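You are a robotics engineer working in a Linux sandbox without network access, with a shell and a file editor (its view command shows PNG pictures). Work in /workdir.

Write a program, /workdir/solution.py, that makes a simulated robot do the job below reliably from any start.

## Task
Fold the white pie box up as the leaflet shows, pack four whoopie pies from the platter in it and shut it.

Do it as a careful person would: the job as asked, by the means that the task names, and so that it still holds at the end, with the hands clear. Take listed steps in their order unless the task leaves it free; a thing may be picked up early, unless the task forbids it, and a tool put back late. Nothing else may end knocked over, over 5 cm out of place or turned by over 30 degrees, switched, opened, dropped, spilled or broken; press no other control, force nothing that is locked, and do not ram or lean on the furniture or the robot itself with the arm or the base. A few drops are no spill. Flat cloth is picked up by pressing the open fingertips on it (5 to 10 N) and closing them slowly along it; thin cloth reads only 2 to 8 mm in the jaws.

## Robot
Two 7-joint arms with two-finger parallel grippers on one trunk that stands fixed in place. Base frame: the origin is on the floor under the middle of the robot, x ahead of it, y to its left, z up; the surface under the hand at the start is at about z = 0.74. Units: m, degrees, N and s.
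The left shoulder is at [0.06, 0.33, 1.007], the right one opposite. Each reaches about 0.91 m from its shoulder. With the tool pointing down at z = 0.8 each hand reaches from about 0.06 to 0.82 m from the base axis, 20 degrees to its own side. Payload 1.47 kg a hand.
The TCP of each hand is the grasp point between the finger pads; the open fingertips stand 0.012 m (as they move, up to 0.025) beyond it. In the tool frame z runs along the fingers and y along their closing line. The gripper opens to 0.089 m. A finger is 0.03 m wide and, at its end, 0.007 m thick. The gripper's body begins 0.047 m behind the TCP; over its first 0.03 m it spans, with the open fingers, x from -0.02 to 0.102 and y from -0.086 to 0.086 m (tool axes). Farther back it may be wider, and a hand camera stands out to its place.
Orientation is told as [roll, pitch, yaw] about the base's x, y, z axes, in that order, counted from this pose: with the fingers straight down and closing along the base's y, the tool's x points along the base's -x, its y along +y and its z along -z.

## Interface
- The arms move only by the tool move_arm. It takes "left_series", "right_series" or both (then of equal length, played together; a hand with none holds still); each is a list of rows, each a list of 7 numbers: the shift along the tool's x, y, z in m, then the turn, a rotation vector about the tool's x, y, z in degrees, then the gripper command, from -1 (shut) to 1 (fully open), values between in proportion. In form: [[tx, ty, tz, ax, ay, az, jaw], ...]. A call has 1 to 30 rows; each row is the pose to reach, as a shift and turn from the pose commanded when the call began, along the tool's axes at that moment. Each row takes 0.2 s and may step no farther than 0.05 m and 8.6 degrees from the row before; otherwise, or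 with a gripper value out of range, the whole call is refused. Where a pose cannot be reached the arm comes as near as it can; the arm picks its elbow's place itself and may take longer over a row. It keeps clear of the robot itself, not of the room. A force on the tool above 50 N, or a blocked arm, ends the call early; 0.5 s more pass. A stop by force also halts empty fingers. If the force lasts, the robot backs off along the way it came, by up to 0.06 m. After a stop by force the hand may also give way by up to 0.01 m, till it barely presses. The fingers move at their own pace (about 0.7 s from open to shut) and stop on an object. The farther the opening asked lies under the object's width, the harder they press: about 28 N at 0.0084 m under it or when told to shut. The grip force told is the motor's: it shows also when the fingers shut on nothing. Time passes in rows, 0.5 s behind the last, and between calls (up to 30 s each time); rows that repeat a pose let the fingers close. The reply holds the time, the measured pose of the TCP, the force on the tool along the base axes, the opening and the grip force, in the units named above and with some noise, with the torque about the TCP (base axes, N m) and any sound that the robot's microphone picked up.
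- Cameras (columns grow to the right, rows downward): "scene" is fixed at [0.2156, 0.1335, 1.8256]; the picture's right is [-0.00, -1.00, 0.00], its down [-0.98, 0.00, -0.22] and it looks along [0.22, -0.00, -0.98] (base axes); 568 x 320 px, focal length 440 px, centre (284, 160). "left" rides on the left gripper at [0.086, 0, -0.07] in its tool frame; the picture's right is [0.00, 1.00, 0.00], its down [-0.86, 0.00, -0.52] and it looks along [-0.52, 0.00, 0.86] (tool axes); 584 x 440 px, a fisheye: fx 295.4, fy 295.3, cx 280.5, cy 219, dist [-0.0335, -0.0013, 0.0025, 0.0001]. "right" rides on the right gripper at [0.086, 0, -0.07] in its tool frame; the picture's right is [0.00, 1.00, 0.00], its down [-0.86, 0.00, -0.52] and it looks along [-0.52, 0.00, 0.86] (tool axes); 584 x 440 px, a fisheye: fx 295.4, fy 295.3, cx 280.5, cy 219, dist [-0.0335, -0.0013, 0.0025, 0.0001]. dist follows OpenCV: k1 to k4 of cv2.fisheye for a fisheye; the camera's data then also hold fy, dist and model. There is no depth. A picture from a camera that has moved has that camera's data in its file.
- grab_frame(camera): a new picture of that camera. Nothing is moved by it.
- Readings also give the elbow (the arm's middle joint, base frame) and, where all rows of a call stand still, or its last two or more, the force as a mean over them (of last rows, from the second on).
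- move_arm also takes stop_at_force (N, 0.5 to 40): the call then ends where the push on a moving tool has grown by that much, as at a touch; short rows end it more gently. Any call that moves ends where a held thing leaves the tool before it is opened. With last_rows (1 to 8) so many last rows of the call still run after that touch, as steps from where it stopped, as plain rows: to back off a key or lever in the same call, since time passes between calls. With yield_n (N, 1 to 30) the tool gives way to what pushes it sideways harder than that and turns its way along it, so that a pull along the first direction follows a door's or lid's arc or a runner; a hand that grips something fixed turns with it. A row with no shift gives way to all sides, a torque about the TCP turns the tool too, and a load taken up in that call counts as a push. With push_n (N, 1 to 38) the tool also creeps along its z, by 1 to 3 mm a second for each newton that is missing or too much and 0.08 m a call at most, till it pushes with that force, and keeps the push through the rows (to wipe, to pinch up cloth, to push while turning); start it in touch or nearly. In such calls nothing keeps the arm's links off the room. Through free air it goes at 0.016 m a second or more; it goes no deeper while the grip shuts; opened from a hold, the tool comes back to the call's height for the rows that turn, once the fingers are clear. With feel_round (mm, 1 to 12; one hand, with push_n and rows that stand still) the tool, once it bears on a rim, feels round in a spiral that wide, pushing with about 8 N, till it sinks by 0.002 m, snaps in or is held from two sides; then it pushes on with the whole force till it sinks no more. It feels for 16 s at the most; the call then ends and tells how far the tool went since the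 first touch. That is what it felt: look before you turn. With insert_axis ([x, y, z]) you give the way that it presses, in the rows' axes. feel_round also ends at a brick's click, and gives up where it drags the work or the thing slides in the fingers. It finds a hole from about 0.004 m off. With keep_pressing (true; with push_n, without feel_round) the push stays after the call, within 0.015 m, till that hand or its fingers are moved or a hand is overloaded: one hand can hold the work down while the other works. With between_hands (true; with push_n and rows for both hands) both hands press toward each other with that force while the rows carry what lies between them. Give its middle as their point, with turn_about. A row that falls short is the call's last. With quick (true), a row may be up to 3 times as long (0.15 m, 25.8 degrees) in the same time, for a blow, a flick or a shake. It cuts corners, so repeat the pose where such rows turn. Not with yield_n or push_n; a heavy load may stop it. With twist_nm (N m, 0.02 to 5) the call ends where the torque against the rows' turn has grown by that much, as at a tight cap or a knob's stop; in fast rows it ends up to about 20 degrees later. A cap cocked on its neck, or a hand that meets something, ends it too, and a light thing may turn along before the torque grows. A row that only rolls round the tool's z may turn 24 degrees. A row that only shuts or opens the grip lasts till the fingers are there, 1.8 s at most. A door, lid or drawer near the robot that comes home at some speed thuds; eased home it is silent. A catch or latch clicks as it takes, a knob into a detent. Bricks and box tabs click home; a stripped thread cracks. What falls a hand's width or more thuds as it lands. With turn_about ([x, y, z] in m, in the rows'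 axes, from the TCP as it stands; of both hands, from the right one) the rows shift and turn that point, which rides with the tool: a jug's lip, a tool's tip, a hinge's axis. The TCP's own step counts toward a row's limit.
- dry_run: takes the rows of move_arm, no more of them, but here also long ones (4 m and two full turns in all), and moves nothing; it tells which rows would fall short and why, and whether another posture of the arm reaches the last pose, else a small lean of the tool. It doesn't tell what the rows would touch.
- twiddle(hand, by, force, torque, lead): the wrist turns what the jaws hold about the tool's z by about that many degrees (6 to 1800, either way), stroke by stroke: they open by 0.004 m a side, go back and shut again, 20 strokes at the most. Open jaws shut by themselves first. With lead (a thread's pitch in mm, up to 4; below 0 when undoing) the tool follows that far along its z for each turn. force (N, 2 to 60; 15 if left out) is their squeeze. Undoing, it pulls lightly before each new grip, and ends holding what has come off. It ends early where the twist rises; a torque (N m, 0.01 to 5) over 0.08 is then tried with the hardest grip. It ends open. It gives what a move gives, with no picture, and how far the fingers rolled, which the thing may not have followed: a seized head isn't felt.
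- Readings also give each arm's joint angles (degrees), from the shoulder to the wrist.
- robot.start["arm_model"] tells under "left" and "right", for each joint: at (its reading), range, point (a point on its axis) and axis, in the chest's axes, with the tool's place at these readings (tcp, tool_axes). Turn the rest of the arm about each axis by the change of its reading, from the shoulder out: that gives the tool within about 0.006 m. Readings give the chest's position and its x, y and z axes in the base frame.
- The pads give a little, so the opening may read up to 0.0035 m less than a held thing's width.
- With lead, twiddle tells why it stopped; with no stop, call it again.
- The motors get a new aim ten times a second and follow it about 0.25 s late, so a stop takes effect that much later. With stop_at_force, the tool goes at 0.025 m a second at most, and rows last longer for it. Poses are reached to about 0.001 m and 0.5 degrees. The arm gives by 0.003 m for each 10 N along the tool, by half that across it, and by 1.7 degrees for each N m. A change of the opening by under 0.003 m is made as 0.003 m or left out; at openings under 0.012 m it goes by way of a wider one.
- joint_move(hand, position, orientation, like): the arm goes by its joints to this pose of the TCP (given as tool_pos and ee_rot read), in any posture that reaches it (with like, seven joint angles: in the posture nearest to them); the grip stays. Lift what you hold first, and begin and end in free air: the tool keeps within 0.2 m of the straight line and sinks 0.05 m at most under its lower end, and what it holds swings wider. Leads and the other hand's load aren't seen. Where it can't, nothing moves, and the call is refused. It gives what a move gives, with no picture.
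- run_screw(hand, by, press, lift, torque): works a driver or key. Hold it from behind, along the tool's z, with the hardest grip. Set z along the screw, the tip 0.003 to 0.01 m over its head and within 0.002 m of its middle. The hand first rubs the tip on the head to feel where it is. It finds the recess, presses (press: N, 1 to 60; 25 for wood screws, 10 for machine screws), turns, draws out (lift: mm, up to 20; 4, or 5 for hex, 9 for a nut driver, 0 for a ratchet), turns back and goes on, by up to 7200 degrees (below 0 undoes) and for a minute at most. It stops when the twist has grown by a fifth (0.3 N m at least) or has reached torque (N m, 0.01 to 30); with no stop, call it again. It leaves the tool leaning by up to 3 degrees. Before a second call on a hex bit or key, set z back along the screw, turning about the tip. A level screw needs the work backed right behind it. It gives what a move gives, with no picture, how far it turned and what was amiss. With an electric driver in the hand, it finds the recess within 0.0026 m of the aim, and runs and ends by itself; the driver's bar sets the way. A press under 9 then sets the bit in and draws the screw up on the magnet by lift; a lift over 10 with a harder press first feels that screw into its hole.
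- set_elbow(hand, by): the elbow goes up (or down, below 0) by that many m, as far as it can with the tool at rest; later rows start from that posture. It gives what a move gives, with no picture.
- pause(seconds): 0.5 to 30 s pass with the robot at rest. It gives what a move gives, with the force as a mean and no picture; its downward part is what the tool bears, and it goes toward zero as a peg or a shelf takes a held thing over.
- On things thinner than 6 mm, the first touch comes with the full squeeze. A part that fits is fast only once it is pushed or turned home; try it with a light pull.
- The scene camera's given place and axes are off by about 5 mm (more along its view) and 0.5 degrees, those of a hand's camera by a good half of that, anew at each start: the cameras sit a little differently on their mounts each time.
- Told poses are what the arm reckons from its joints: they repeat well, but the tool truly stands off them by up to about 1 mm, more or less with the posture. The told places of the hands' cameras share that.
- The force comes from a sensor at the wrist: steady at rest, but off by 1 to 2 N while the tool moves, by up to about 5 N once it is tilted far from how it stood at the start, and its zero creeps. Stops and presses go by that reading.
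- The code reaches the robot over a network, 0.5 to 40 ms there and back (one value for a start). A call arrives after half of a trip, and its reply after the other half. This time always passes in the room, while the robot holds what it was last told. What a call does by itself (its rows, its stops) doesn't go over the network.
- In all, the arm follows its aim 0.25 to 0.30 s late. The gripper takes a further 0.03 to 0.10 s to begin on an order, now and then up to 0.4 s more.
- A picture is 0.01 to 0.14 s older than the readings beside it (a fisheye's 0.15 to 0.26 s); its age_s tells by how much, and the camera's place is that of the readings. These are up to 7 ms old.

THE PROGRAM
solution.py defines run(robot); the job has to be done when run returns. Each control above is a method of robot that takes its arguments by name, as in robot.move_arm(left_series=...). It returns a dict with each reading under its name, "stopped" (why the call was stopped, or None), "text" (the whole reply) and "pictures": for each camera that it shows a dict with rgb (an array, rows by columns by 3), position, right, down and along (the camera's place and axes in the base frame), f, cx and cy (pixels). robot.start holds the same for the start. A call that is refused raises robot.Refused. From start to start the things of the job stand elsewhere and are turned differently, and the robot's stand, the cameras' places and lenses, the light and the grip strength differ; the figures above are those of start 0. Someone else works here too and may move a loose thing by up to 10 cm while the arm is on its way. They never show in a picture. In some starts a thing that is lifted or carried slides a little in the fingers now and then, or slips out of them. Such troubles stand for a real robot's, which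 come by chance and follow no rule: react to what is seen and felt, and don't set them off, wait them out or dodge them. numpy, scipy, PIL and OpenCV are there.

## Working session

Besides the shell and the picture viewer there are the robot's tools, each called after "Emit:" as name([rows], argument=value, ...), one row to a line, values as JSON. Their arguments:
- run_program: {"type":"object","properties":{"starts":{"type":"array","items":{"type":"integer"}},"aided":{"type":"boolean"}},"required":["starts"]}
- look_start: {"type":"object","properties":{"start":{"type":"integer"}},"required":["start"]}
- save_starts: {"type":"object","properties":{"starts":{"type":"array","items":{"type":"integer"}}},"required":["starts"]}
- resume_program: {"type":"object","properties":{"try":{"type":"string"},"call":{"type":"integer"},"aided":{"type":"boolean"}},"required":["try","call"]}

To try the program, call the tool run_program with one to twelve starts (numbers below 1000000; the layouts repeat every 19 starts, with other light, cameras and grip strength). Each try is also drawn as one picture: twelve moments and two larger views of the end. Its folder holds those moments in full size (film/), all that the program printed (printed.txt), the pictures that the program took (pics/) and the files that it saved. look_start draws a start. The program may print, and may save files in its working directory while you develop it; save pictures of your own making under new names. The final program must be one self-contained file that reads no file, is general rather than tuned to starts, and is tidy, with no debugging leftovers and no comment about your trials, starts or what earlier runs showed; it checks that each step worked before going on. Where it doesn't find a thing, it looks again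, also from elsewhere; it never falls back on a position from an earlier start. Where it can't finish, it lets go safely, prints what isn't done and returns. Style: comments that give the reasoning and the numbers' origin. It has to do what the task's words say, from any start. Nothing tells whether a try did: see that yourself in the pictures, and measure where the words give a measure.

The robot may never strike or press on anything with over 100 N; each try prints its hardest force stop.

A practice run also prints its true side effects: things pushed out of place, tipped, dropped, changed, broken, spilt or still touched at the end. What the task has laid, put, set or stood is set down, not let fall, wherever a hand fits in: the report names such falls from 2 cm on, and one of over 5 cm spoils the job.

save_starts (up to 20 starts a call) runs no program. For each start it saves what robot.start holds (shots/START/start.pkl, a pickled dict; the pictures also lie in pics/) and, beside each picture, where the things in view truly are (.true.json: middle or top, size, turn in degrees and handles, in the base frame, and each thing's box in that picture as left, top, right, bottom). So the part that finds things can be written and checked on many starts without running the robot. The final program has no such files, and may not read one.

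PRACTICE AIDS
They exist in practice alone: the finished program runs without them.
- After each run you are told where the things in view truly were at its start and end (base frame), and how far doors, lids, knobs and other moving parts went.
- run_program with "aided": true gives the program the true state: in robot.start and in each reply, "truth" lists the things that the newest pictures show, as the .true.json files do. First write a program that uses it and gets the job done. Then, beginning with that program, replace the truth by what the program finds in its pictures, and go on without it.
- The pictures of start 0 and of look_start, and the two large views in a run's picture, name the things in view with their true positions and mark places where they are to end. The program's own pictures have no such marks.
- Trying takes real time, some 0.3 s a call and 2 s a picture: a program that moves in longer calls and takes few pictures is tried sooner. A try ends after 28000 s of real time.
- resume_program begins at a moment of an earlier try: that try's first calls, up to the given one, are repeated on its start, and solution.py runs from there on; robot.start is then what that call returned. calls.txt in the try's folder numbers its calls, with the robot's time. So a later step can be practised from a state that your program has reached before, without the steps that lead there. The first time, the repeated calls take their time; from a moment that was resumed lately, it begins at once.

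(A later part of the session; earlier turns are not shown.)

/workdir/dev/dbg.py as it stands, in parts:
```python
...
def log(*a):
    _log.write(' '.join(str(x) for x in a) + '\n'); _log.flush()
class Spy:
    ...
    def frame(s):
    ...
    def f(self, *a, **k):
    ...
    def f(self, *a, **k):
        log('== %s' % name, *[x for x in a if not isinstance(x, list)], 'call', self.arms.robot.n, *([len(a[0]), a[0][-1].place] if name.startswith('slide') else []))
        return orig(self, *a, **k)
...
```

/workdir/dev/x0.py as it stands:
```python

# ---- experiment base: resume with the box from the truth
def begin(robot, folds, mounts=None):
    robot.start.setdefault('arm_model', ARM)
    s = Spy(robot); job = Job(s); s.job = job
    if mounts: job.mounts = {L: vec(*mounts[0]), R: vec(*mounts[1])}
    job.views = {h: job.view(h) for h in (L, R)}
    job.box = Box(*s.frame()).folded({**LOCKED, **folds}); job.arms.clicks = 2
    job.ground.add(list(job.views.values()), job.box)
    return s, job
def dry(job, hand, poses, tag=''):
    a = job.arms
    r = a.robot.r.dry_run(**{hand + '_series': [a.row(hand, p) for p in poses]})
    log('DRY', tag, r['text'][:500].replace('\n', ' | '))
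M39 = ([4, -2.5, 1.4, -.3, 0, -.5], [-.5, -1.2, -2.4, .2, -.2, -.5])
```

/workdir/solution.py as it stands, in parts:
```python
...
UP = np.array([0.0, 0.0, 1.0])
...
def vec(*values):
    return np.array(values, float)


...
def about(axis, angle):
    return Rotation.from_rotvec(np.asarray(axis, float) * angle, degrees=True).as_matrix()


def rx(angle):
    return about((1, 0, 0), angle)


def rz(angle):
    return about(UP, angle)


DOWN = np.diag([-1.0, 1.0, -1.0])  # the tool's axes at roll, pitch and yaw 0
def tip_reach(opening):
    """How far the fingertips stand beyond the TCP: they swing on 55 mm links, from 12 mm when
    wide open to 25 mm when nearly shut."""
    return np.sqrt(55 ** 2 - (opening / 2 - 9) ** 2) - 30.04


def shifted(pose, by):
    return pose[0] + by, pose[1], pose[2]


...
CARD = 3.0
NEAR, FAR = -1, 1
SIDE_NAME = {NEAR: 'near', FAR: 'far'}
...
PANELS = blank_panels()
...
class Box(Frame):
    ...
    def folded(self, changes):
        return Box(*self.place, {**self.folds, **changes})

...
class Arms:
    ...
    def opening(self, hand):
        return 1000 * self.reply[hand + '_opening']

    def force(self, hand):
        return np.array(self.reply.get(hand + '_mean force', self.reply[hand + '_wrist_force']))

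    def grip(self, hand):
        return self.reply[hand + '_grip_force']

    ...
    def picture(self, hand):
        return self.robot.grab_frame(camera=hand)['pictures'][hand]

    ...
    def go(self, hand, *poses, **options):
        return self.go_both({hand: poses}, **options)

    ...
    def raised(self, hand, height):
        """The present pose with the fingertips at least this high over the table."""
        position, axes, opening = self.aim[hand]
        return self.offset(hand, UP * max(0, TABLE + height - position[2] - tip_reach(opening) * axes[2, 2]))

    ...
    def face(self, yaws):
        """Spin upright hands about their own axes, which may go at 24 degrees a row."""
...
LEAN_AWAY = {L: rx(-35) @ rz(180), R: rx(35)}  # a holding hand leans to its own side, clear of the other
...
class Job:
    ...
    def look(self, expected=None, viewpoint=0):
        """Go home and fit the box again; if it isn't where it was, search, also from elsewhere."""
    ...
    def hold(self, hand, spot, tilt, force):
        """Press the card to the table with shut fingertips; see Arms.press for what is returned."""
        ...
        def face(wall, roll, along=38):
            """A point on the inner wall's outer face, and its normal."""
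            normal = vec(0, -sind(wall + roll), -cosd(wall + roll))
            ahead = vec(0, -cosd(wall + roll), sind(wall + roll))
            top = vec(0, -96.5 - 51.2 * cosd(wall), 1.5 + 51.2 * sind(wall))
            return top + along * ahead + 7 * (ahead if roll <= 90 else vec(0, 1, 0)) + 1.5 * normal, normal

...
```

Emit:
resume_program(try="051_start39", call=181, aided=true)

```text
start 39: the program ran to its end; ended at 344 s after 32 calls; force stops 0; side effects: none; picture: runs/055_start39/film.png
truly, at the start (base frame, m): white pie box middle [0.485, 0.202, 0.741], turned 11.0 degrees; whoopie pie middle [0.522, -0.111, 0.766], turned -160.0 degrees; white pie box inside top [0.485, 0.204, 0.743], turned 11.0 degrees; whoopie pie middle [0.559, -0.232, 0.766], turned 60.0 degrees; whoopie pie middle [0.479, -0.186, 0.766], turned -90.0 degrees; whoopie pie middle [0.602, -0.157, 0.766], turned 130.0 degrees; platter middle [0.541, -0.172, 0.746], turned 60.0 degrees; white pie box left side middle [0.37, 0.18, 0.741], turned to 0.0 degrees (shut 90.0, open 0.0); white pie box front wall middle [0.507, 0.082, 0.741], turned to -0.0 degrees (shut 90.0, open 0.0); white pie box left front ear middle [0.393, 0.06, 0.741], turned to -0.0 degrees (shut 90.0, open 0.0); white pie box inner wall middle [0.518, 0.026, 0.741], turned to 0.0 degrees (shut 90.0, open 0.0); white pie box wall top middle [0.513, 0.054, 0.741], turned to -0.0 degrees (shut 90.0, open 0.0); white pie box back wall middle [0.462, 0.322, 0.741], turned to -0.0 degrees (shut 90.0, open 0.0); white pie box left back ear middle [0.347, 0.3, 0.741], turned to 0.0 degrees (shut 90.0, open 0.0); white pie box right side middle [0.6, 0.224, 0.741], turned to 0.0 degrees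 (shut 90.0, open 0.0); white pie box right front ear middle [0.623, 0.103, 0.741], turned to -0.0 degrees (shut 90.0, open 0.0)
truly, at the end (base frame, m): white pie box middle [0.426, 0.128, 0.742], turned 0.0 degrees; whoopie pie middle [0.522, -0.111, 0.766], turned -160.0 degrees; white pie box inside top [0.426, 0.13, 0.743], turned 0.0 degrees; whoopie pie middle [0.559, -0.232, 0.766], turned 60.0 degrees; whoopie pie middle [0.479, -0.186, 0.766], turned -90.0 degrees; whoopie pie middle [0.602, -0.157, 0.766], turned 130.0 degrees; white pie box wall top middle [0.426, 0.035, 0.793], turned to 87.4 degrees (shut 90.0, open 0.0); white pie box inner wall middle [0.426, 0.039, 0.768], turned to 91.8 degrees (shut 90.0, open 0.0); white pie box front wall middle [0.426, 0.031, 0.767], turned to 89.4 degrees (shut 90.0, open 0.0); white pie box lid middle [0.426, 0.363, 0.77], turned to 18.0 degrees (shut 90.0, open 0.0); white pie box left front ear middle [0.363, 0.035, 0.767], turned to 89.6 degrees (shut 90.0, open 0.0); white pie box lid flap middle [0.427, 0.47, 0.805], turned to 1.2 degrees (shut 90.0, open 0.0); white pie box right back ear middle [0.49, 0.225, 0.767], turned to 83.0 degrees (shut 90.0, open 0.0); white pie box left back ear middle [0.363, 0.225, 0.767], turned to 84.1 degrees (shut 90.0, open 0.0); white pie box right lid wing middle [0.534, 0.366, 0.771], turned to 0.7 degrees (shut 90.0, open 0.0); white pie box left lid wing middle [0.319, 0.367, 0.771], turned to 0.0 degrees (shut 90.0, open 0.0)
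truly, parts that move: white pie box left side turns from 90 (shut) to 0 (open) degrees: 0 at the start, 0 to 89.1 on the way, 89.1 at the end; white pie box front wall turns from 90 (shut) to 0 (open) degrees: -0 at the start, -0 to 89.4 on the way, 89.4 at the end; white pie box left front ear turns from 90 (shut) to 0 (open) degrees: -0 at the start, -0 to 89.6 on the way, 89.6 at the end; white pie box inner wall turns from 90 (shut) to 0 (open) degrees: 0 at the start, 0 to 91.8 on the way, 91.8 at the end; white pie box wall top turns from 90 (shut) to 0 (open) degrees: -0 at the start, -0 to 87.4 on the way, 87.4 at the end; white pie box back wall turns from 90 (shut) to 0 (open) degrees: -0 at the start, -0 to 15.5 on the way, -0 at the end; white pie box left back ear turns from 90 (shut) to 0 (open) degrees: 0 at the start, 0 to 84.1 on the way, 84.1 at the end; white pie box right side turns from 90 (shut) to 0 (open) degrees: 0 at the start, 0 to 89.5 on the way, 89.5 at the end
```

```bash
cd /workdir; grep -v "^ *#[0-9]* t.*approach" runs/055_start39/log.txt | cut -c1-260
```

```text
     #12 t315 play:791 | l [ -0.6 391.    0.5] F[-0.8  8.5  2.1] w40.3 g0.0 j7 69 e1282 | r [-15.4  14.8   4.1] F[ 0.7 -1.6 16.2] w0.0 g16.6 j7 -160 e1202 
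     #13 t321 play:791 | l [ -0.5 352.4 134.9] F[-0.6  1.9  0.2] w40.3 g0.0 j7 67 e1302 | r [-15.6  14.6   4.1] F[-0.1 -0.5 15.5] w0.0 g16.2 j7 -155 e1200 {'flap': 2.3, 'back wall': 15.5}
## 13 30 [15.5, None, 2.3, None, None] F [-0.6  1.9  0.2] M [0.03, -0.11, 0.03] w 40.3 g 0.0 [-24  -3   4 131  -4  59  67] [426.2 129.8   0. ]
     #14 t322 play:791 | l [  0.  270.7 206.5] F[-0.3  0.5 -0.5] w40.3 g0.1 j7 75 e1304 | r [-15.8  14.3   4.5] F[-0.4  0.9 16.6] w0.0 g16.2 j7 -155 e1199 
## 14 59 [14.2, None, 2.8, None, None] F [-0.3  0.5 -0.5] M [0.05, -0.05, 0.02] w 40.3 g 0.1 [-19 -12   9 128   0  72  75] [425.8 128.8   0. ]
     #16 t324 play:791 | l [  1.4 155.1 246.6] F[-0.7  0.2  0. ] w40.3 g0.1 j7 88 e1303 | r [-15.8  14.2   4.5] F[-0.7  0.2 17.2] w0.0 g16.1 j7 -155 e1199 {'back wall': 0.0, 'lid': 17.8}
## 16 87 [0.0, 17.8, None, None, None] F [-0.7  0.2  0. ] M [-0.02, -0.12, 0.0] w 40.3 g 0.1 [-12 -14  17 122   4  79  88] [425.8 128.8   0. ]
     #18 t325 play:791 | l [  2.1  43.9 234.4] F[-0.7 -0.1  0.2] w40.3 g0.0 j7 103 e1304 | r [-15.8  14.2   4.5] F[-0.6  1.  16.8] w0.0 g16.0 j7 -155 e1199 
## 18 115 [0.0, 17.8, None, None, None] F [-0.7 -0.1  0.2] M [0.01, -0.12, 0.0] w 40.3 g 0.0 [ -6  -8  26 119   6  77 103] [425.8 128.8   0. ]
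     #20 t326 play:791 | l [  2.5 -27.4 193.5] F[-0.7  0.3 -0.3] w40.3 g0.0 j7 114 e1300 | r [-15.8  14.2   4.5] F[-0.8  0.7 17.1] w0.0 g16.1 j7 -155 e1199 
## 20 136 [0.0, 17.8, None, None, None] F [-0.7  0.3 -0.3] M [-0.05, -0.1, 0.0] w 40.3 g 0.0 [ -2   0  32 117   3  70 114] [425.8 128.8   0. ]
     #22 t330 play:791 | l [  2.5 -26.9 193.8] F[-0.6  0.1  0.1] w40.3 g0.1 j7 114 e1300 | r [-15.8  14.2   4.5] F[-0.6  0.4 17.1] w0.0 g16.7 j7 -155 e1199 
## 22 held [0.0, 17.8, None, None, None] F [-0.6  0.1  0.1] M [0.0, -0.08, 0.0] w 40.3 g 0.1 [ -2   0  32 118   4  70 114] [425.8 128.8   0. ]
     #23 t334 play:791 | l [  0.7 295.6 190.7] F[-0.7 -0.2  0. ] w40.3 g0.1 j7 72 e1305 | r [-15.8  14.2   4.5] F[-0.7  0.4 17.2] w0.0 g16.0 j7 -155 e1199 
## 23 back [0.0, None, 1.2, None, None] F [-0.7 -0.2  0. ] M [0.03, -0.12, 0.0] w 40.3 g 0.1 [-19 -10   6 128  -2  69  72] [425.8 128.8   0. ]
   jm 29 right t343 [  46.    8.   -1.   96.    0.   76. -135.] elbow 1.29 err [-0.1 -0.2  0.4]
#32 LOOK q 0.98 [426.3 128.3  -0.3] err [ 0.3  0.3 -0.3] {'back wall': (0, None), 'lid': (17, 18.0)} clicks 2 t344  J [  21  -22  -15  127   -6   74 -136] [  46    8   -1   96    0   76 -135]
MARK 32
END 32 {'wall top': 87.4, 'inner wall': 91.8, 'front wall': 89.4, 'lid': 18.0, 'near front ear': 89.6, 'flap': 1.2, 'far back ear': 83.0, 'near back ear': 84.1, 'far wing': 0.7, 'near wing': 0.0}
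```

View /workdir/runs/055_start39/film.png

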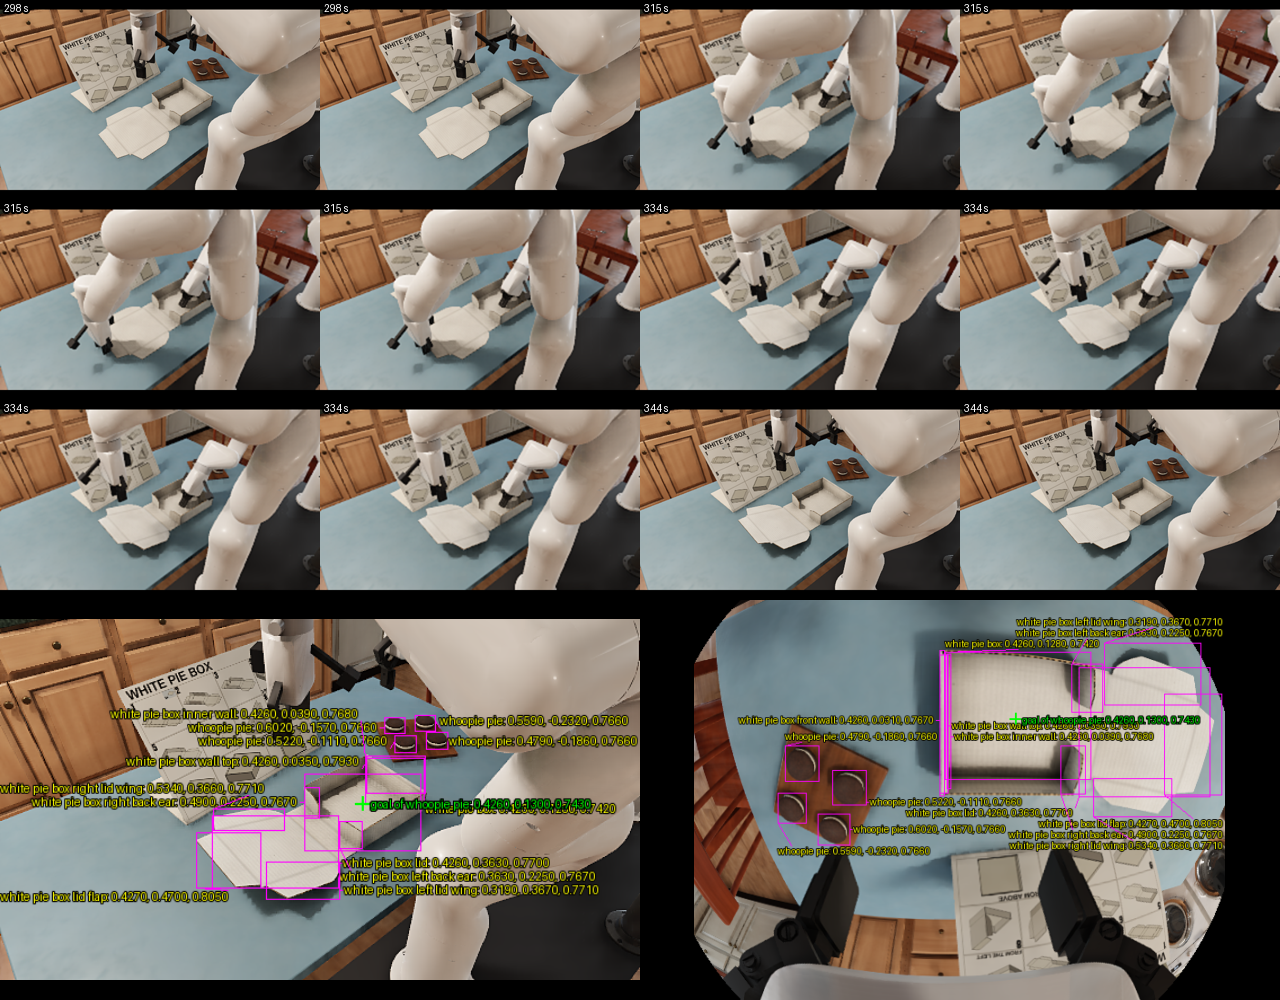

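```bash
cd /workdir; sed -n '/== shut/,$p' runs/051_start39/log.txt | cut -c1-230 | head -24; sed -n '/== raise_lid/,/== pack/p' runs/051_start39/log.txt | cut -c1-250 | tail -9;  grep -h "'lid'" runs/0[34]*/log.txt | grep "shut:" | cut -c1-260 | head -12
```

```text
== shut call 349
     #350 t557 shut:1237<carry_out:1389 | l [ -2.4 178.9 254.3] F[-0.1  0.2  0. ] w88.9 g0.1 j7 28 e1299 | r [  1.1 -89.7 254.9] F[ 0.1  0.1 -0.3] w88.9 g0.1 j7 32 e1289 
     #351 t558 shut:1237<carry_out:1389 | l [ -2.7 178.3 254.5] F[-0.4 -0.  -0.3] w88.9 g0.0 j7 90 e1298 | r [  1.5 -89.9 255.1] F[ 0.4  0.  -0.2] w88.9 g0.1 j7 132 e1290 
     #352 t560 shut:1238<carry_out:1389 | r [   0.5 -129.5   96.4] F[ 0.4  0.  -0.3] w0.0 g16.3 j7 108 e1292 
   confirm q 0.84 [ 0.9 -2.8 -0.2]
     #354 t561 shut:1240<carry_out:1389 | r [  -0.3 -113.    25.4] F[ 0.2 -0.5 -0.5] w0.0 g16.2 j7 97 e1267 
     #355 t564 shut:1241<carry_out:1389 | l [ -1.3 324.6  30.1] F[-0.8  0.9  0.3] w0.0 g18.3 j7 33 e1275 
     #356 t571 shut:1242<carry_out:1389 | l [ -1.2  11.8 162.5] F[-0.3  1.8  0.7] w0.0 g16.2 j7 80 e1304 {'lid': 40.3}
     #357 t572 shut:1242<carry_out:1389 | l [ -1.    2.1 154.5] F[-0.5  1.6  0.5] w0.0 g15.7 j7 83 e1304 {'lid': 45.0}
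     #358 t573 shut:1245<carry_out:1389 | r [   0.6 -165.1  167. ] F[ 0.3 -0.1  0.1] w0.0 g16.0 j7 120 e1303 {'back wall': 90.5}
     #359 t575 shut:1246<carry_out:1389 | l [ -1.5 -23.4 119.9] F[-0.5  1.3  0.7] w0.0 g17.5 j7 96 e1303 {'lid': 62.2}
     #360 t576 shut:1248<carry_out:1389 | r [   0.7 -104.7  154.4] F[ 1.1 -0.3 -0.2] w0.0 g15.8 j7 121 e1295 
     #361 t577 shut:1249<carry_out:1389 | r [  -0.1 -105.4  122.9] F[ 0.4 -0.3  0. ] w0.0 g15.5 j7 117 e1291 {'flap': 48.5}
     #362 t579 shut:1251<carry_out:1389 | l [ -1.5 -12.9 140. ] F[-0.5  0.5 -0.3] w0.0 g18.2 j7 95 e1304 | r [   0.  -105.3  123.1] F[ 0.2 -0.2  0.4] w0.0 g16.5 j7 117 e1291 
     #363 t581 shut:1252<carry_out:1389 | l [ -0.8 125.   39.6] F[-0.6  0.6  0.1] w0.0 g18.1 j7 70 e1300 | r [   0.  -105.3  123. ] F[ 0.4 -0.1  0. ] w0.0 g15.7 j7 117 e1291 {'near back ear': 89.6, 'far back ear': 89.6}
     #364 t582 shut:1254<carry_out:1389 | l [ -1.4 112.   39.7] F[-0.5  3.1  0.1] w0.0 g15.7 j7 72 e1300 | r [   0.1 -105.6  123.2] F[ 0.4 -1.   0.4] w0.0 g16.4 j7 117 e1291 
     #365 t584 shut:1260<carry_out:1389 | l [ -1.2 111.4  39.6] F[-0.8  3.9  0.2] w0.0 g16.0 j7 72 e1300 | r [  -0.2 -103.5  119.6] F[ 0.8 -2.1  1. ] w0.0 g16.4 j7 117 e1290 {'flap': 60.3}
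     #366 t585 shut:1260<carry_out:1389 | l [ -1.2 111.5  39.6] F[-0.6  4.2  0.1] w0.0 g15.6 j7 72 e1300 | r [  -0.1 -100.3  116.4] F[ 0.3 -2.9  1.1] w0.0 g16.0 j7 116 e1288 {'flap': 72.2}
     #367 t586 shut:1260<carry_out:1389 | l [ -1.3 111.1  39.7] F[-0.3  5.8  0. ] w0.0 g15.5 j7 72 e1300 | r [ -0.3 -97.3 113.2] F[ 0.1 -3.7  1.3] w0.0 g16.4 j7 116 e1287 {'flap': 82.6}
     #368 t587 shut:1260<carry_out:1389 | l [ -1.4 111.   39.7] F[-0.3  5.6  0.1] w0.0 g16.4 j7 72 e1300 | r [ -0.3 -94.5 107.4] F[ 0.9 -4.2  1.6] w0.0 g15.8 j7 116 e1285 {'flap': 94.1, 'lid': 64.0}
     #369 t588 shut:1260<carry_out:1389 | l [ -1.4 111.   39.7] F[-0.2  5.3  0. ] w0.0 g15.7 j7 72 e1300 | r [ -0.5 -91.6  99.7] F[ 1.4 -4.2  1.4] w0.0 g15.9 j7 115 e1283 {'flap': 106.5, 'lid': 66.1}
     #370 t590 shut:1260<carry_out:1389 | l [ -1.4 111.   39.7] F[-0.4  5.2  0.1] w0.0 g15.8 j7 72 e1300 | r [ -0.5 -93.4  86.6] F[ 0.1 -4.1  1.1] w0.0 g15.9 j7 113 e1280 {'flap': 110.9, 'lid': 70.5}
     #371 t591 shut:1260<carry_out:1389 | l [ -1.5 110.9  39.7] F[-0.6  5.1 -0.2] w0.0 g16.0 j7 72 e1300 | r [ -0.9 -95.1  73.8] F[ 0.5 -4.3  0.8] w0.0 g15.8 j7 112 e1277 {'flap': 112.6, 'lid': 74.7}
     #372 t593 shut:1260<carry_out:1389 | l [ -1.5 110.4  39.9] F[-0.5  4.8 -0.1] w0.0 g16.0 j7 72 e1300 | r [ -0.9 -96.6  64.7] F[ 0.6 -3.7  0.5] w0.0 g16.0 j7 110 e1275 {'lid': 77.4}
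     #262 t436 pinch:974<raise_lid:1210 | l [ 85.3 268.7  20.2] F[-0.8  1.1  0. ] w19.9 g0.0 j7 48 e1258 | r [-26.4   9.8   4. ] F[ 1.6  1.5 13.7] w0.0 g17.7 j7 -163 e1207 
     #263 t437 pinch:975<raise_lid:1210 | l [ 85.3 268.9  19.5] F[-0.6  0.9  0.1] w3.2 g18.8 j7 48 e1258 | r [-26.5   9.8   4. ] F[ 1.4  1.4 14. ] w0.0 g17.7 j7 -163 e1207 {'far wing': 89.8}
     #264 t443 raise_lid:1211<carry_out:1389 | l [ 85.9 107.5 174.6] F[-0.2  0.6 -0.9] w3.2 g18.9 j7 141 e1254 | r [-27.2   9.8   4. ] F[ 0.5  0.5 13.9] w0.0 g17.6 j7 -163 e1208 {'near back ear': 88.7, 'lid': 3.1, 'back wall': 78.1, 'X': 424.0}
     #265 t446 raise_lid:1212<carry_out:1389 | l [ 86.6 235.1 104.2] F[ 1.7 -1.4  0.8] w2.8 g19.0 j7 90 e1295 | r [-27.6   9.5   4. ] F[ 0.2 -0.7 14.4] w0.0 g18.1 j7 -163 e1208 {'near back ear': 84.1, 'Y': 126.0}
     #266 t448 unpinch:982<raise_lid:1213 | l [ 85.7 235.8 103.4] F[ 0.1 -0.1 -0.2] w36.0 g0.1 j7 91 e1295 | r [-27.6   9.5   4. ] F[ 0.1 -0.6 14.2] w0.0 g18.0 j7 -163 e1208 {'lid': -1.0}
     #267 t449 raise_lid:1214<carry_out:1389 | l [ 86.1 189.6 181.6] F[-0.5 -0.2 -0.2] w36.0 g0.1 j7 95 e1301 | r [-27.6   9.5   4. ] F[ 0.1 -0.6 14.4] w0.0 g17.9 j7 -163 e1208 {'back wall': 26.7}
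   jm 272 right t457 [  47.    8.   -2.  100.    0.   71. -135.] elbow 1.2901 err [-0.   0.1 -0.1]
#275 LOOK q 0.94 [424.4 127.4  -0.7] err [ 0.8  1.1 -0.4] {'back wall': (27, 26.7)} clicks 2 t458 [(100, -237, 26), (139, -358, 26), (58, -313, 26), (181, -282, 26)] J [  30  -23  -22  131   -9   71 -133] [  47    8   -2  100    0   71 -135]
== pack_pie call 275
     #357 t532 shut:1031<run:1062 | l [ -0.8  12.9 163.9] F[ 0.7  0.9 -0.2] w0.0 g23 {'lid': 39.4, 'Y': 130.0}
     #358 t533 shut:1031<run:1062 | l [ -1.4   2.2 156.4] F[0.7 0.2 0.4] w0.0 g22 {'lid': 44.4}
     #360 t537 shut:1035<run:1062 | l [ -2.2 -24.2 121.9] F[0.5 0.  0.3] w0.0 g22 {'lid': 61.4}
     #363 t541 shut:1038<run:1062 | r [  -0.2 -105.6  122.7] F[ 0.4 -0.9  1.6] w0.0 g22 {'flap': 52.2, 'lid': 63.0}
     #372 t551 shut:1048<run:1062 | l [ -2.5 110.1  39.7] F[-0.1  5.   0.1] w0.0 g22 | r [ -1.4 -91.   98.1] F[ 0.1 -3.5  2.1] w0.0 g22 {'flap': 107.8, 'lid': 65.0, 'X': 479.0}
     #373 t553 shut:1048<run:1062 | l [ -2.3 109.8  39.8] F[0.  4.6 0. ] w0.0 g22 | r [ -1.6 -92.5  84.7] F[ 0.6 -3.6  1.7] w0.0 g22 {'flap': 112.2, 'lid': 69.4}
     #374 t554 shut:1048<run:1062 | l [ -2.2 109.7  39.8] F[ 0.3  4.2 -0.2] w0.0 g22 | r [ -1.5 -94.3  73.6] F[ 0.1 -3.2  1.5] w0.0 g22 {'lid': 73.1, 'Y': 128.0}
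     #375 t556 shut:1048<run:1062 | l [ -2.2 109.4  39.8] F[ 0.4  3.7 -0.3] w0.0 g22 | r [ -1.7 -95.4  63.8] F[ 0.4 -2.7  1.4] w0.0 g22 {'lid': 76.2}
     #376 t557 shut:1048<run:1062 | l [ -2.2 109.3  39.8] F[ 0.3  3.8 -0.2] w0.0 g22 | r [ -1.6 -96.3  54.3] F[-0.7 -3.3  2.1] w0.0 g22 {'lid': 79.4}
     #377 t559 shut:1050<run:1062 | l [ -2.1 110.9  39.6] F[ 0.3  0.1 -0.3] w0.0 g22 | r [   0.1 -109.4   53.8] F[-0.   0.1  0.6] w0.0 g23 {'flap': 93.8, 'back wall': 88.7, 'lid': 81.1}
     #379 t566 shut:1054<run:1062 | r [  0.4 -66.1  52.7] F[ 0.1 -0.2  1.5] w0.0 g21 {'flap': 86.8, 'lid': 92.9}
     #403 t662 shut:1220<carry_out:1276 | l [ -0.5  13.1 164.6] F[-0.8  1.2  0.4] w0.0 g16.7 j7 79 e1305 {'lid': 39.6}
```

```bash
cd /workdir; cat > dev/x4.py <<'E'
def placed(self):
    P = {None: (self.axes, self.origin)}
    for name, (parent, crease, out, _) in PANELS.items():
        axes, origin = P[parent]
        if self.folds.get(name):
            turn, pivot = about((out[1], -out[0], 0), self.folds[name]), vec(*crease, CARD / 2)
            axes, origin = axes @ turn, origin + axes @ (pivot - turn @ pivot)
        P[name] = axes, origin
    return P
def pose_on(box, name, tips, turn, opening=0.0, back=0):
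    axes, origin = placed(box)[name]
    tool = axes @ turn @ DOWN
    return origin + axes @ vec(*tips, CARD / 2) - (tip_reach(opening) + back) * tool[:, 2], tool, opening
def rep(s, job, tag):
    a = job.arms; f = s.folds()
    log('##', s.n, tag, [f.get(k) for k in ('back wall', 'lid', 'flap', 'near wing', 'far wing')], 'F', (a.force(L) @ job.box.axes), 'M', np.array(a.reply['left_moment']).round(2).tolist(), 'w %.1f g %.1f' % (a.opening(L), a.grip(L)), np.array(a.reply['left_joint angles']).round().astype(int), s.frame())
def bend(s, job, name, tips, turn, stages):
    a = job.arms; box = job.box
    P = lambda b, w=0, back=0: pose_on(b, name, tips, turn, w, back)
    y = P(box)[1][:, 1]
    a.face({L: {'near wing': 0, 'far wing': 180, 'flap': 0}[name] + {'near wing': 1, 'far wing': -1, 'flap': 0}[name] * box.folds[name]})
    job.hold(R, (-10, 15), LEAN_AWAY[R], 20)
    a.go(L, shifted(P(box, 40, 60), 40 * UP), P(box, 40, 45), wait=1)
    a.go(L, P(box, 40), step=20, wait=1); a.go(L, P(box, 14), wait=1); a.go(L, P(box), wait=3); rep(s, job, name + ' pinched')
    for folds, wait in stages:
        n = int(max(abs(v - box.folds[k]) for k, v in folds.items()) / 6) + 1
        path = [box.folded({k: box.folds[k] + (v - box.folds[k]) * i / n for k, v in folds.items()}) for i in range(1, n + 1)]
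        a.go(L, *map(P, path), wait=wait); box = path[-1]; rep(s, job, folds)
        if wait > 10: a.picture(R)
    a.go(L, P(box, 40), wait=4); rep(s, job, 'FREE')
    a.go(L, P(box, 40, 60)); a.go(L, a.raised(L, 260))
    job.look({k: box.folds[k] for k in (name, 'back wall', 'lid')})
def run(robot):
    s, job = begin(robot, {'near back ear': 84, 'far back ear': 83, 'back wall': 22.4, 'lid': 14.1}, M39); a = job.arms
    try:
        for sign in (NEAR, FAR):
            name = SIDE_NAME[sign] + ' wing'
            turn = lambda b: rz(-sign * b) @ rx(-90) @ rz(90 + 90 * sign)
            first = [({'back wall': 86, 'lid': 12}, 15), ({name: 115}, 3), ({name: 62, 'back wall': 32}, 1)] if sign == NEAR else [({name: 115}, 3), ({name: 62}, 1)]
            bend(s, job, name, (sign * 115, 292), turn(0), first)
            log('MARK', s.n)
            for top in (148, 156):
                bend(s, job, name, (sign * 115, 270), turn(58), [({name: top - 15}, 1), ({name: top}, 20), ({name: 88}, 1)])
        bend(s, job, 'flap', (0, 351), rx(-90), [({'flap': 88}, 3), ({'flap': 45}, 1)])
        log('MARK', s.n)
    except Exception: log(traceback.format_exc())
    log('END', s.n, s.folds())
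E
cat src/*.py dev/dbg.py dev/arm.py dev/x0.py dev/x4.py > solution.py; python -c "import solution"
```

```text
(no output)
```

Emit:
resume_program(try="053_start39", call=207, aided=true)

```text
start 39: the program ran to its end; ended at 388 s after 29 calls; force stops 0; side effects: none; picture: runs/056_start39/film.png
truly, at the start (base frame, m): white pie box middle [0.485, 0.202, 0.741], turned 11.0 degrees; whoopie pie middle [0.522, -0.111, 0.766], turned -160.0 degrees; white pie box inside top [0.485, 0.204, 0.743], turned 11.0 degrees; whoopie pie middle [0.559, -0.232, 0.766], turned 60.0 degrees; whoopie pie middle [0.479, -0.186, 0.766], turned -90.0 degrees; whoopie pie middle [0.602, -0.157, 0.766], turned 130.0 degrees; platter middle [0.541, -0.172, 0.746], turned 60.0 degrees; white pie box left side middle [0.37, 0.18, 0.741], turned to 0.0 degrees (shut 90.0, open 0.0); white pie box front wall middle [0.507, 0.082, 0.741], turned to -0.0 degrees (shut 90.0, open 0.0); white pie box left front ear middle [0.393, 0.06, 0.741], turned to -0.0 degrees (shut 90.0, open 0.0); white pie box inner wall middle [0.518, 0.026, 0.741], turned to 0.0 degrees (shut 90.0, open 0.0); white pie box wall top middle [0.513, 0.054, 0.741], turned to -0.0 degrees (shut 90.0, open 0.0); white pie box back wall middle [0.462, 0.322, 0.741], turned to -0.0 degrees (shut 90.0, open 0.0); white pie box left back ear middle [0.347, 0.3, 0.741], turned to 0.0 degrees (shut 90.0, open 0.0); white pie box right side middle [0.6, 0.224, 0.741], turned to 0.0 degrees (shut 90.0, open 0.0); white pie box right front ear middle [0.623, 0.103, 0.741], turned to -0.0 degrees (shut 90.0, open 0.0)
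truly, at the end (base frame, m): white pie box middle [0.425, 0.128, 0.741], turned 0.0 degrees; whoopie pie middle [0.522, -0.111, 0.766], turned -160.0 degrees; white pie box inside top [0.425, 0.13, 0.743], turned 0.0 degrees; whoopie pie middle [0.559, -0.232, 0.766], turned 60.0 degrees; whoopie pie middle [0.479, -0.186, 0.766], turned -90.0 degrees; whoopie pie middle [0.602, -0.157, 0.766], turned 130.0 degrees; white pie box wall top middle [0.425, 0.035, 0.793], turned to 87.4 degrees (shut 90.0, open 0.0); white pie box left side middle [0.333, 0.128, 0.767], turned to 89.1 degrees (shut 90.0, open 0.0); white pie box inner wall middle [0.425, 0.039, 0.768], turned to 91.8 degrees (shut 90.0, open 0.0); white pie box front wall middle [0.425, 0.031, 0.767], turned to 89.4 degrees (shut 90.0, open 0.0); white pie box right side middle [0.517, 0.128, 0.767], turned to 89.0 degrees (shut 90.0, open 0.0); white pie box left front ear middle [0.362, 0.035, 0.767], turned to 89.6 degrees (shut 90.0, open 0.0); white pie box left back ear middle [0.361, 0.224, 0.767], turned to 84.1 degrees (shut 90.0, open 0.0); white pie box lid flap middle [0.424, 0.416, 0.909], turned to -3.7 degrees (shut 90.0, open 0.0); white pie box right back ear middle [0.488, 0.225, 0.767], turned to 83.6 degrees (shut 90.0, open 0.0); white pie box back wall middle [0.425, 0.247, 0.755], turned to 31.0 degrees (shut 90.0, open 0.0)
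truly, parts that move: white pie box left side turns from 90 (shut) to 0 (open) degrees: 0 at the start, 0 to 89.1 on the way, 89.1 at the end; white pie box front wall turns from 90 (shut) to 0 (open) degrees: -0 at the start, -0 to 89.4 on the way, 89.4 at the end; white pie box left front ear turns from 90 (shut) to 0 (open) degrees: -0 at the start, -0 to 89.6 on the way, 89.6 at the end; white pie box inner wall turns from 90 (shut) to 0 (open) degrees: 0 at the start, 0 to 91.8 on the way, 91.8 at the end; white pie box wall top turns from 90 (shut) to 0 (open) degrees: -0 at the start, -0 to 87.4 on the way, 87.4 at the end; white pie box back wall turns from 90 (shut) to 0 (open) degrees: -0 at the start, -0 to 83.1 on the way, 31 at the end; white pie box left back ear turns from 90 (shut) to 0 (open) degrees: 0 at the start, 0 to 89.1 on the way, 84.1 at the end; white pie box right side turns from 90 (shut) to 0 (open) degrees: 0 at the start, 0 to 89.1 on the way, 89 at the end
```

```bash
cd /workdir; grep -v "^ *#[0-9]* t\|^   jm\|confirm" runs/056_start39/log.txt | cut -c1-230
```

```text
## 11 near wing pinched [22.4, None, 1.4, 0.0, None] F [-1.2  1.9  0.7] M [-0.05, -0.15, 0.19] w 2.8 g 19.3 [  44  -95  -90  142  -40   87 -174] [425.6 129.    0.2]
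## 12 {'back wall': 86, 'lid': 12} [80.2, None, None, 0.1, None] F [ 0.1  1.8 -1.8] M [0.33, -0.01, 0.04] w 3.2 g 19.2 [  77  -44  -37  147  -31   80 -122] [425.2 128.6   0.5]
## 14 {'near wing': 115} [83.1, None, -16.4, 113.9, None] F [-0.8  1.7 -2.9] M [0.2, 0.04, -0.28] w 3.2 g 19.6 [ 56 -26 -22 141 -17  69 -22] [425.2 128.6   0.5]
## 15 {'near wing': 62, 'back wall': 32} [31.6, None, -3.7, 62.1, None] F [-2.1  0.1  0. ] M [-0.24, -0.06, 0.03] w 2.8 g 19.5 [  46  -77  -80  148  -28   76 -112] [425.4 128.8   0.2]
## 16 FREE [31.0, None, -3.7, 58.5, None] F [-1.1  1.5  0.4] M [-0.11, -0.13, 0.12] w 39.9 g 0.1 [  46  -78  -80  148  -29   76 -112] [425.4 128.8   0.2]
#26 LOOK q 0.88 [425.  128.8  -0.1] err [-0.   0.4 -0.1] {'back wall': (32, 31.0), 'lid': (12, 13.3), 'flap': (0, -3.7), 'near wing': (59, 58.5)} clicks 2 t385 [(97, -240, 26), (135, -361, 26), (55, -315, 26), (178, -285, 26)] J [
MARK 26
Traceback (most recent call last):
  File "solution.py", line 1569, in run
    bend(s, job, name, (sign * 115, 270), turn(58), [({name: top - 15}, 1), ({name: top}, 20), ({name: 88}, 1)])
    ~~~~^^^^^^^^^^^^^^^^^^^^^^^^^^^^^^^^^^^^^^^^^^^^^^^^^^^^^^^^^^^^^^^^^^^^^^^^^^^^^^^^^^^^^^^^^^^^^^^^^^^^^^^^
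  File "solution.py", line 1548, in bend
    job.hold(R, (-10, 15), LEAN_AWAY[R], 20)
    ~~~~~~~~^^^^^^^^^^^^^^^^^^^^^^^^^^^^^^^^
  File "solution.py", line 961, in hold
    raise Trouble('the box does not seem to be where it was seen')
<run_path>.Trouble: the box does not seem to be where it was seen

END 29 {'wall top': 87.4, 'near side': 89.1, 'inner wall': 91.8, 'front wall': 89.4, 'far side': 89.0, 'near front ear': 89.6, 'near back ear': 84.1, 'flap': -3.7, 'far back ear': 83.6, 'back wall': 31.0}
```

```bash
cd /workdir; grep "confirm q" runs/056_start39/log.txt; python - <<'E'
s=open('dev/x4.py').read()
s=s.replace("    job.hold(R, (-10, 15)","    job.to_confirm = False\n    job.hold(R, (-10, 15)")
open('dev/x4.py','w').write(s)
E
cat src/*.py dev/dbg.py dev/arm.py dev/x0.py dev/x4.py > solution.py; python -c "import solution"
```

```text
   confirm q 0.36 [-1.7 -4.8 -0.4]
```

Emit:
resume_program(try="053_start39", call=207, aided=true)

```text
start 39: the program ran to its end; ended at 604 s after 162 calls; force stops 0; side effects: none; picture: runs/057_start39/film.png
truly, at the start (base frame, m): white pie box middle [0.485, 0.202, 0.741], turned 11.0 degrees; whoopie pie middle [0.522, -0.111, 0.766], turned -160.0 degrees; white pie box inside top [0.485, 0.204, 0.743], turned 11.0 degrees; whoopie pie middle [0.559, -0.232, 0.766], turned 60.0 degrees; whoopie pie middle [0.479, -0.186, 0.766], turned -90.0 degrees; whoopie pie middle [0.602, -0.157, 0.766], turned 130.0 degrees; platter middle [0.541, -0.172, 0.746], turned 60.0 degrees; white pie box left side middle [0.37, 0.18, 0.741], turned to 0.0 degrees (shut 90.0, open 0.0); white pie box front wall middle [0.507, 0.082, 0.741], turned to -0.0 degrees (shut 90.0, open 0.0);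 white pie box left front ear middle [0.393, 0.06, 0.741], turned to -0.0 degrees (shut 90.0, open 0.0); white pie box inner wall middle [0.518, 0.026, 0.741], turned to 0.0 degrees (shut 90.0, open 0.0); white pie box wall top middle [0.513, 0.054, 0.741], turned to -0.0 degrees (shut 90.0, open 0.0); white pie box back wall middle [0.462, 0.322, 0.741], turned to -0.0 degrees (shut 90.0, open 0.0); white pie box left back ear middle [0.347, 0.3, 0.741], turned to 0.0 degrees (shut 90.0, open 0.0); white pie box right side middle [0.6, 0.224, 0.741], turned to 0.0 degrees (shut 90.0, open 0.0); white pie box right front ear middle [0.623, 0.103, 0.741], turned to -0.0 degrees (shut 90.0, open 0.0)
truly, at the end (base frame, m): white pie box middle [0.423, 0.121, 0.741], turned -1.0 degrees; whoopie pie middle [0.522, -0.111, 0.766], turned -160.0 degrees; white pie box inside top [0.423, 0.123, 0.743], turned -1.0 degrees; whoopie pie middle [0.559, -0.232, 0.766], turned 60.0 degrees; whoopie pie middle [0.479, -0.186, 0.766], turned -90.0 degrees; whoopie pie middle [0.602, -0.157, 0.766], turned 130.0 degrees; white pie box left lid wing middle [0.335, 0.346, 0.817], turned to 80.9 degrees (shut 90.0, open 0.0); white pie box wall top middle [0.423, 0.028, 0.793], turned to 87.4 degrees (shut 90.0, open 0.0); white pie box lid middle [0.426, 0.348, 0.798], turned to -12.8 degrees (shut 90.0, open 0.0); white pie box right lid wing middle [0.523, 0.345, 0.815], turned to 58.6 degrees (shut 90.0, open 0.0); white pie box lid flap middle [0.427, 0.455, 0.832], turned to -3.3 degrees (shut 90.0, open 0.0); white pie box inner wall middle [0.423, 0.032, 0.768], turned to 91.8 degrees (shut 90.0, open 0.0); white pie box front wall middle [0.423, 0.025, 0.767], turned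 to 89.4 degrees (shut 90.0, open 0.0); white pie box left front ear middle [0.36, 0.029, 0.767], turned to 89.6 degrees (shut 90.0, open 0.0); white pie box back wall middle [0.425, 0.24, 0.755], turned to 31.5 degrees (shut 90.0, open 0.0); white pie box left back ear middle [0.361, 0.218, 0.767], turned to 84.1 degrees (shut 90.0, open 0.0)
truly, parts that move: white pie box left side turns from 90 (shut) to 0 (open) degrees: 0 at the start, 0 to 89.1 on the way, 89 at the end; white pie box front wall turns from 90 (shut) to 0 (open) degrees: -0 at the start, -0 to 89.4 on the way, 89.4 at the end; white pie box left front ear turns from 90 (shut) to 0 (open) degrees: -0 at the start, -0 to 89.6 on the way, 89.6 at the end; white pie box inner wall turns from 90 (shut) to 0 (open) degrees: 0 at the start, 0 to 91.8 on the way, 91.8 at the end; white pie box wall top turns from 90 (shut) to 0 (open) degrees: -0 at the start, -0 to 87.4 on the way, 87.4 at the end; white pie box back wall turns from 90 (shut) to 0 (open) degrees: -0 at the start, -0 to 85.5 on the way, 31.5 at the end; white pie box left back ear turns from 90 (shut) to 0 (open) degrees: 0 at the start, 0 to 89.3 on the way, 84.1 at the end; white pie box right side turns from 90 (shut) to 0 (open) degrees: 0 at the start, 0 to 89.1 on the way, 89 at the end
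```

```bash
cd /workdir; grep -v "^ *#[0-9]* t\|^   jm\|confirm" runs/057_start39/log.txt | sed 's/clicks.*//' | cut -c1-230 | tail -n +7
```

```text
MARK 26
## 35 near wing pinched [30.2, None, None, 58.8, None] F [0.6 1.8 0.9] M [0.13, 0.34, -0.38] w 3.2 g 18.9 [  34 -101  -60  180  -73   80  -74] [423.6 129.4   0.9]
## 36 {'near wing': 133} [None, 12.0, -3.3, 133.3, None] F [-5.1  5.2  3.2] M [0.18, -0.74, 0.57] w 3.5 g 19.7 [ 97 -50 -90 123 -33  97 -34] [425.3 126.9  -1.3]
## 37 {'near wing': 148} [None, 12.1, -3.3, 139.2, None] F [-9.7 10.4  4.5] M [0.45, -2.5, -1.21] w 4.9 g 20.4 [ 106  -51 -100  114  -29  102  -32] [427.4 125.1  -0.9]
## 39 {'near wing': 88} [36.1, 1.8, None, 87.6, None] F [ 0.6  1.4 -0.7] M [0.26, -0.11, -0.04] w 3.2 g 19.0 [ 64 -68 -58 157 -57  83 -46] [425.8 126.2   0. ]
## 40 FREE [None, 6.7, -3.3, 80.4, None] F [-0.3  0.1 -0.1] M [-0.02, -0.05, 0.0] w 39.9 g 0.0 [ 63 -69 -58 157 -57  83 -47] [425.7 126.1   0.1]
#50 LOOK q 0.88 [424.8 126.7  -0.3] err [-0.2  0.7 -0.3] {'back wall': (35, 33.8), 'lid': (0, 6.8), 'flap': (0, -3.3), 'near wing': (81, 80.4)} 
## 59 near wing pinched [32.9, 7.8, None, 80.6, None] F [0.1 1.8 0.9] M [0.09, 0.11, -0.21] w 3.2 g 19.0 [  4 -43  -8 168 -11  47 -91] [424.8 126.4   0.1]
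## 60 {'near wing': 141} [None, 7.2, -3.3, 138.2, None] F [-7.5  7.2  2.9] M [0.26, -1.72, -0.22] w 3.5 g 18.6 [  2  12 -10 121   3  87 -71] [426.4 124.4  -2.1]
## 61 {'near wing': 156} [None, -12.2, -3.3, 134.9, None] F [-13.6  13.    7.2] M [0.02, -3.36, -2.29] w 11.2 g 21.7 [  0  22 -10 111   5  96 -69] [429.7 121.9  -1.2]
## 63 {'near wing': 88} [42.8, -7.3, None, 87.3, None] F [ 2.2 -0.3  0. ] M [0.19, -0.14, -0.03] w 2.8 g 19.0 [  5 -35  -7 162  -9  51 -87] [426.4 124.6   0.3]
## 64 FREE [31.7, -5.0, None, 81.0, None] F [-0.2  0.2 -0.1] M [-0.02, -0.04, 0.0] w 39.9 g 0.0 [  5 -35  -7 162  -9  51 -87] [426.4 124.6   0.3]
#73 LOOK q 0.95 [426.3 124.6  -0.1] err [ 0.3  0.2 -0.1] {'back wall': (34, 31.6), 'lid': (0, -5.0), 'flap': (0, -3.3), 'near wing': (81, 80.9)} 
## 82 far wing pinched [38.7, None, -3.2, None, -0.4] F [-2.9  3.8  2.6] M [-0.37, -0.05, 0.12] w 3.5 g 19.3 [-20  32 -12 101  51  89 -54] [425.2 121.6  -0.5]
## 83 {'far wing': 115} [None, -1.5, -12.5, None, 114.2] F [0.3 4.9 3.4] M [-0.23, 0.09, 0.29] w 3.2 g 18.7 [ -31   23    0  112   46   85 -167] [425.2 121.6  -0.5]
## 84 {'far wing': 62} [36.4, None, -3.3, None, 62.2] F [-1.3  4.8  3.3] M [-0.3, -0.05, 0.11] w 3.2 g 18.9 [ -26   26   -4  106   48   87 -113] [425.2 121.6  -0.5]
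## 85 FREE [32.4, None, None, None, 58.6] F [-1.2  1.8  0.4] M [-0.09, -0.11, 0.14] w 39.9 g 0.1 [ -26   26   -4  107   48   86 -113] [425.2 121.8  -0.6]
#94 LOOK q 0.96 [425.2 122.1  -0.7] err [ 0.2  0.8 -0.2] {'back wall': (33, 32.3), 'lid': (0, -12.4), 'flap': (0, -3.3), 'far wing': (54, 58.6)} 
MARK 94
## 103 far wing pinched [32.1, None, None, None, 58.6] F [-1.4  0.4 -0.2] M [-0.03, -0.17, 0.03] w 0.0 g 17.9 [-15  34  15  86  -4  91 -71] [425.4 121.8  -0.5]
## 104 {'far wing': 133} [32.1, -12.5, None, None, 58.6] F [0.4 0.2 0. ] M [-0.03, 0.04, -0.02] w 0.0 g 17.4 [  47  -17  -53  164   12   -8 -136] [425.4 121.8  -0.5]
## 105 {'far wing': 148} [None, -12.5, -3.3, None, 58.6] F [0.9 0.5 0.2] M [-0.05, 0.11, -0.08] w 0.0 g 17.4 [  70  -31  -87  170   -1  -26 -151] [425.5 121.9  -0.5]
## 107 {'far wing': 88} [32.1, None, None, None, 58.6] F [-0.4  0.3 -0.2] M [-0.04, -0.06, 0.0] w 0.0 g 17.8 [ 14   5 -16 125   1  51 -93] [425.4 121.8  -0.5]
## 108 FREE [32.1, None, None, None, 58.6] F [-0.3  0.1 -0.3] M [-0.02, -0.07, 0.0] w 39.9 g 0.1 [ 14   5 -16 126   1  51 -92] [425.4 121.8  -0.5]
#117 LOOK q 0.96 [425.2 122.4  -0.7] err [ 0.2  0.7 -0.1] {'back wall': (33, 32.0), 'lid': (0, -12.5), 'flap': (0, -3.3), 'far wing': (55, 58.6)} 
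## 126 far wing pinched [31.9, None, None, None, 58.6] F [-1.3  0.5 -0.3] M [-0.05, -0.15, 0.03] w 0.0 g 15.9 [  4  33 -10  86   6  90 -79] [425.2 121.6  -0.5]
## 127 {'far wing': 141} [None, -12.6, -3.3, None, 58.6] F [0.9 0.3 0. ] M [-0.04, 0.1, -0.06] w 0.0 g 15.9 [  65  -27  -72  166   23  -19 -158] [425.2 121.6  -0.5]
## 128 {'far wing': 156} [None, -12.6, -3.3, None, 58.6] F [0.9 0.6 0.2] M [-0.06, 0.09, -0.11] w 0.0 g 16.2 [  74  -42  -99  170   -8  -32 -163] [425.2 121.6  -0.5]
## 130 {'far wing': 88} [31.9, None, None, None, 58.6] F [-0.4 -0.  -0.3] M [0.0, -0.07, -0.01] w 0.0 g 16.3 [ 18   5 -21 126   1  51 -93] [425.2 121.6  -0.5]
## 131 FREE [31.9, None, None, None, 58.6] F [-0.4  0.1 -0.1] M [-0.04, -0.06, -0.02] w 39.9 g 0.1 [ 18   5 -21 126   1  51 -93] [425.2 121.6  -0.5]
#140 LOOK q 0.95 [424.1 122.2  -0.8] err [-0.5  0.9 -0.5] {'back wall': (33, 31.8), 'lid': (0, -12.7), 'flap': (0, -3.3), 'far wing': (56, 58.6)} 
## 149 flap pinched [31.6, None, -3.3, None, None] F [-1.3  2.   0.3] M [-0.15, -0.1, 0.14] w 0.0 g 17.8 [  70  -97  -85  116  -37   90 -171] [424.2 121.6  -0.5]
## 150 {'flap': 88} [31.6, -12.7, -3.3, None, None] F [ 0.3 -0.8 -0.5] M [0.11, -0.01, -0.01] w 0.0 g 17.8 [  89  -45  -70  139  -67   91 -130] [424.2 121.6  -0.5]
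## 151 {'flap': 45} [31.6, None, -3.3, None, None] F [-0.6  0.3  0.3] M [-0.05, -0.08, -0.01] w 0.0 g 18.2 [  73  -73  -72  132  -55   86 -153] [424.2 121.6  -0.5]
## 152 FREE [31.6, None, -3.3, None, None] F [-0.4  0.5 -0.1] M [-0.1, -0.07, 0.0] w 39.9 g 0.0 [  73  -73  -72  132  -55   86 -153] [424.2 121.6  -0.5]
#162 LOOK q 0.97 [423.5 122.   -0.8] err [ 0.2  0.6 -0.5] {'back wall': (31, 31.5), 'lid': (0, -12.8), 'flap': (0, -3.3), 'far wing': (56, 58.6)} 
MARK 162
END 162 {'near wing': 80.9, 'wall top': 87.4, 'lid': -12.8, 'far wing': 58.6, 'flap': -3.3, 'inner wall': 91.8, 'front wall': 89.4, 'near front ear': 89.6, 'back wall': 31.5, 'near back ear': 84.1}
```

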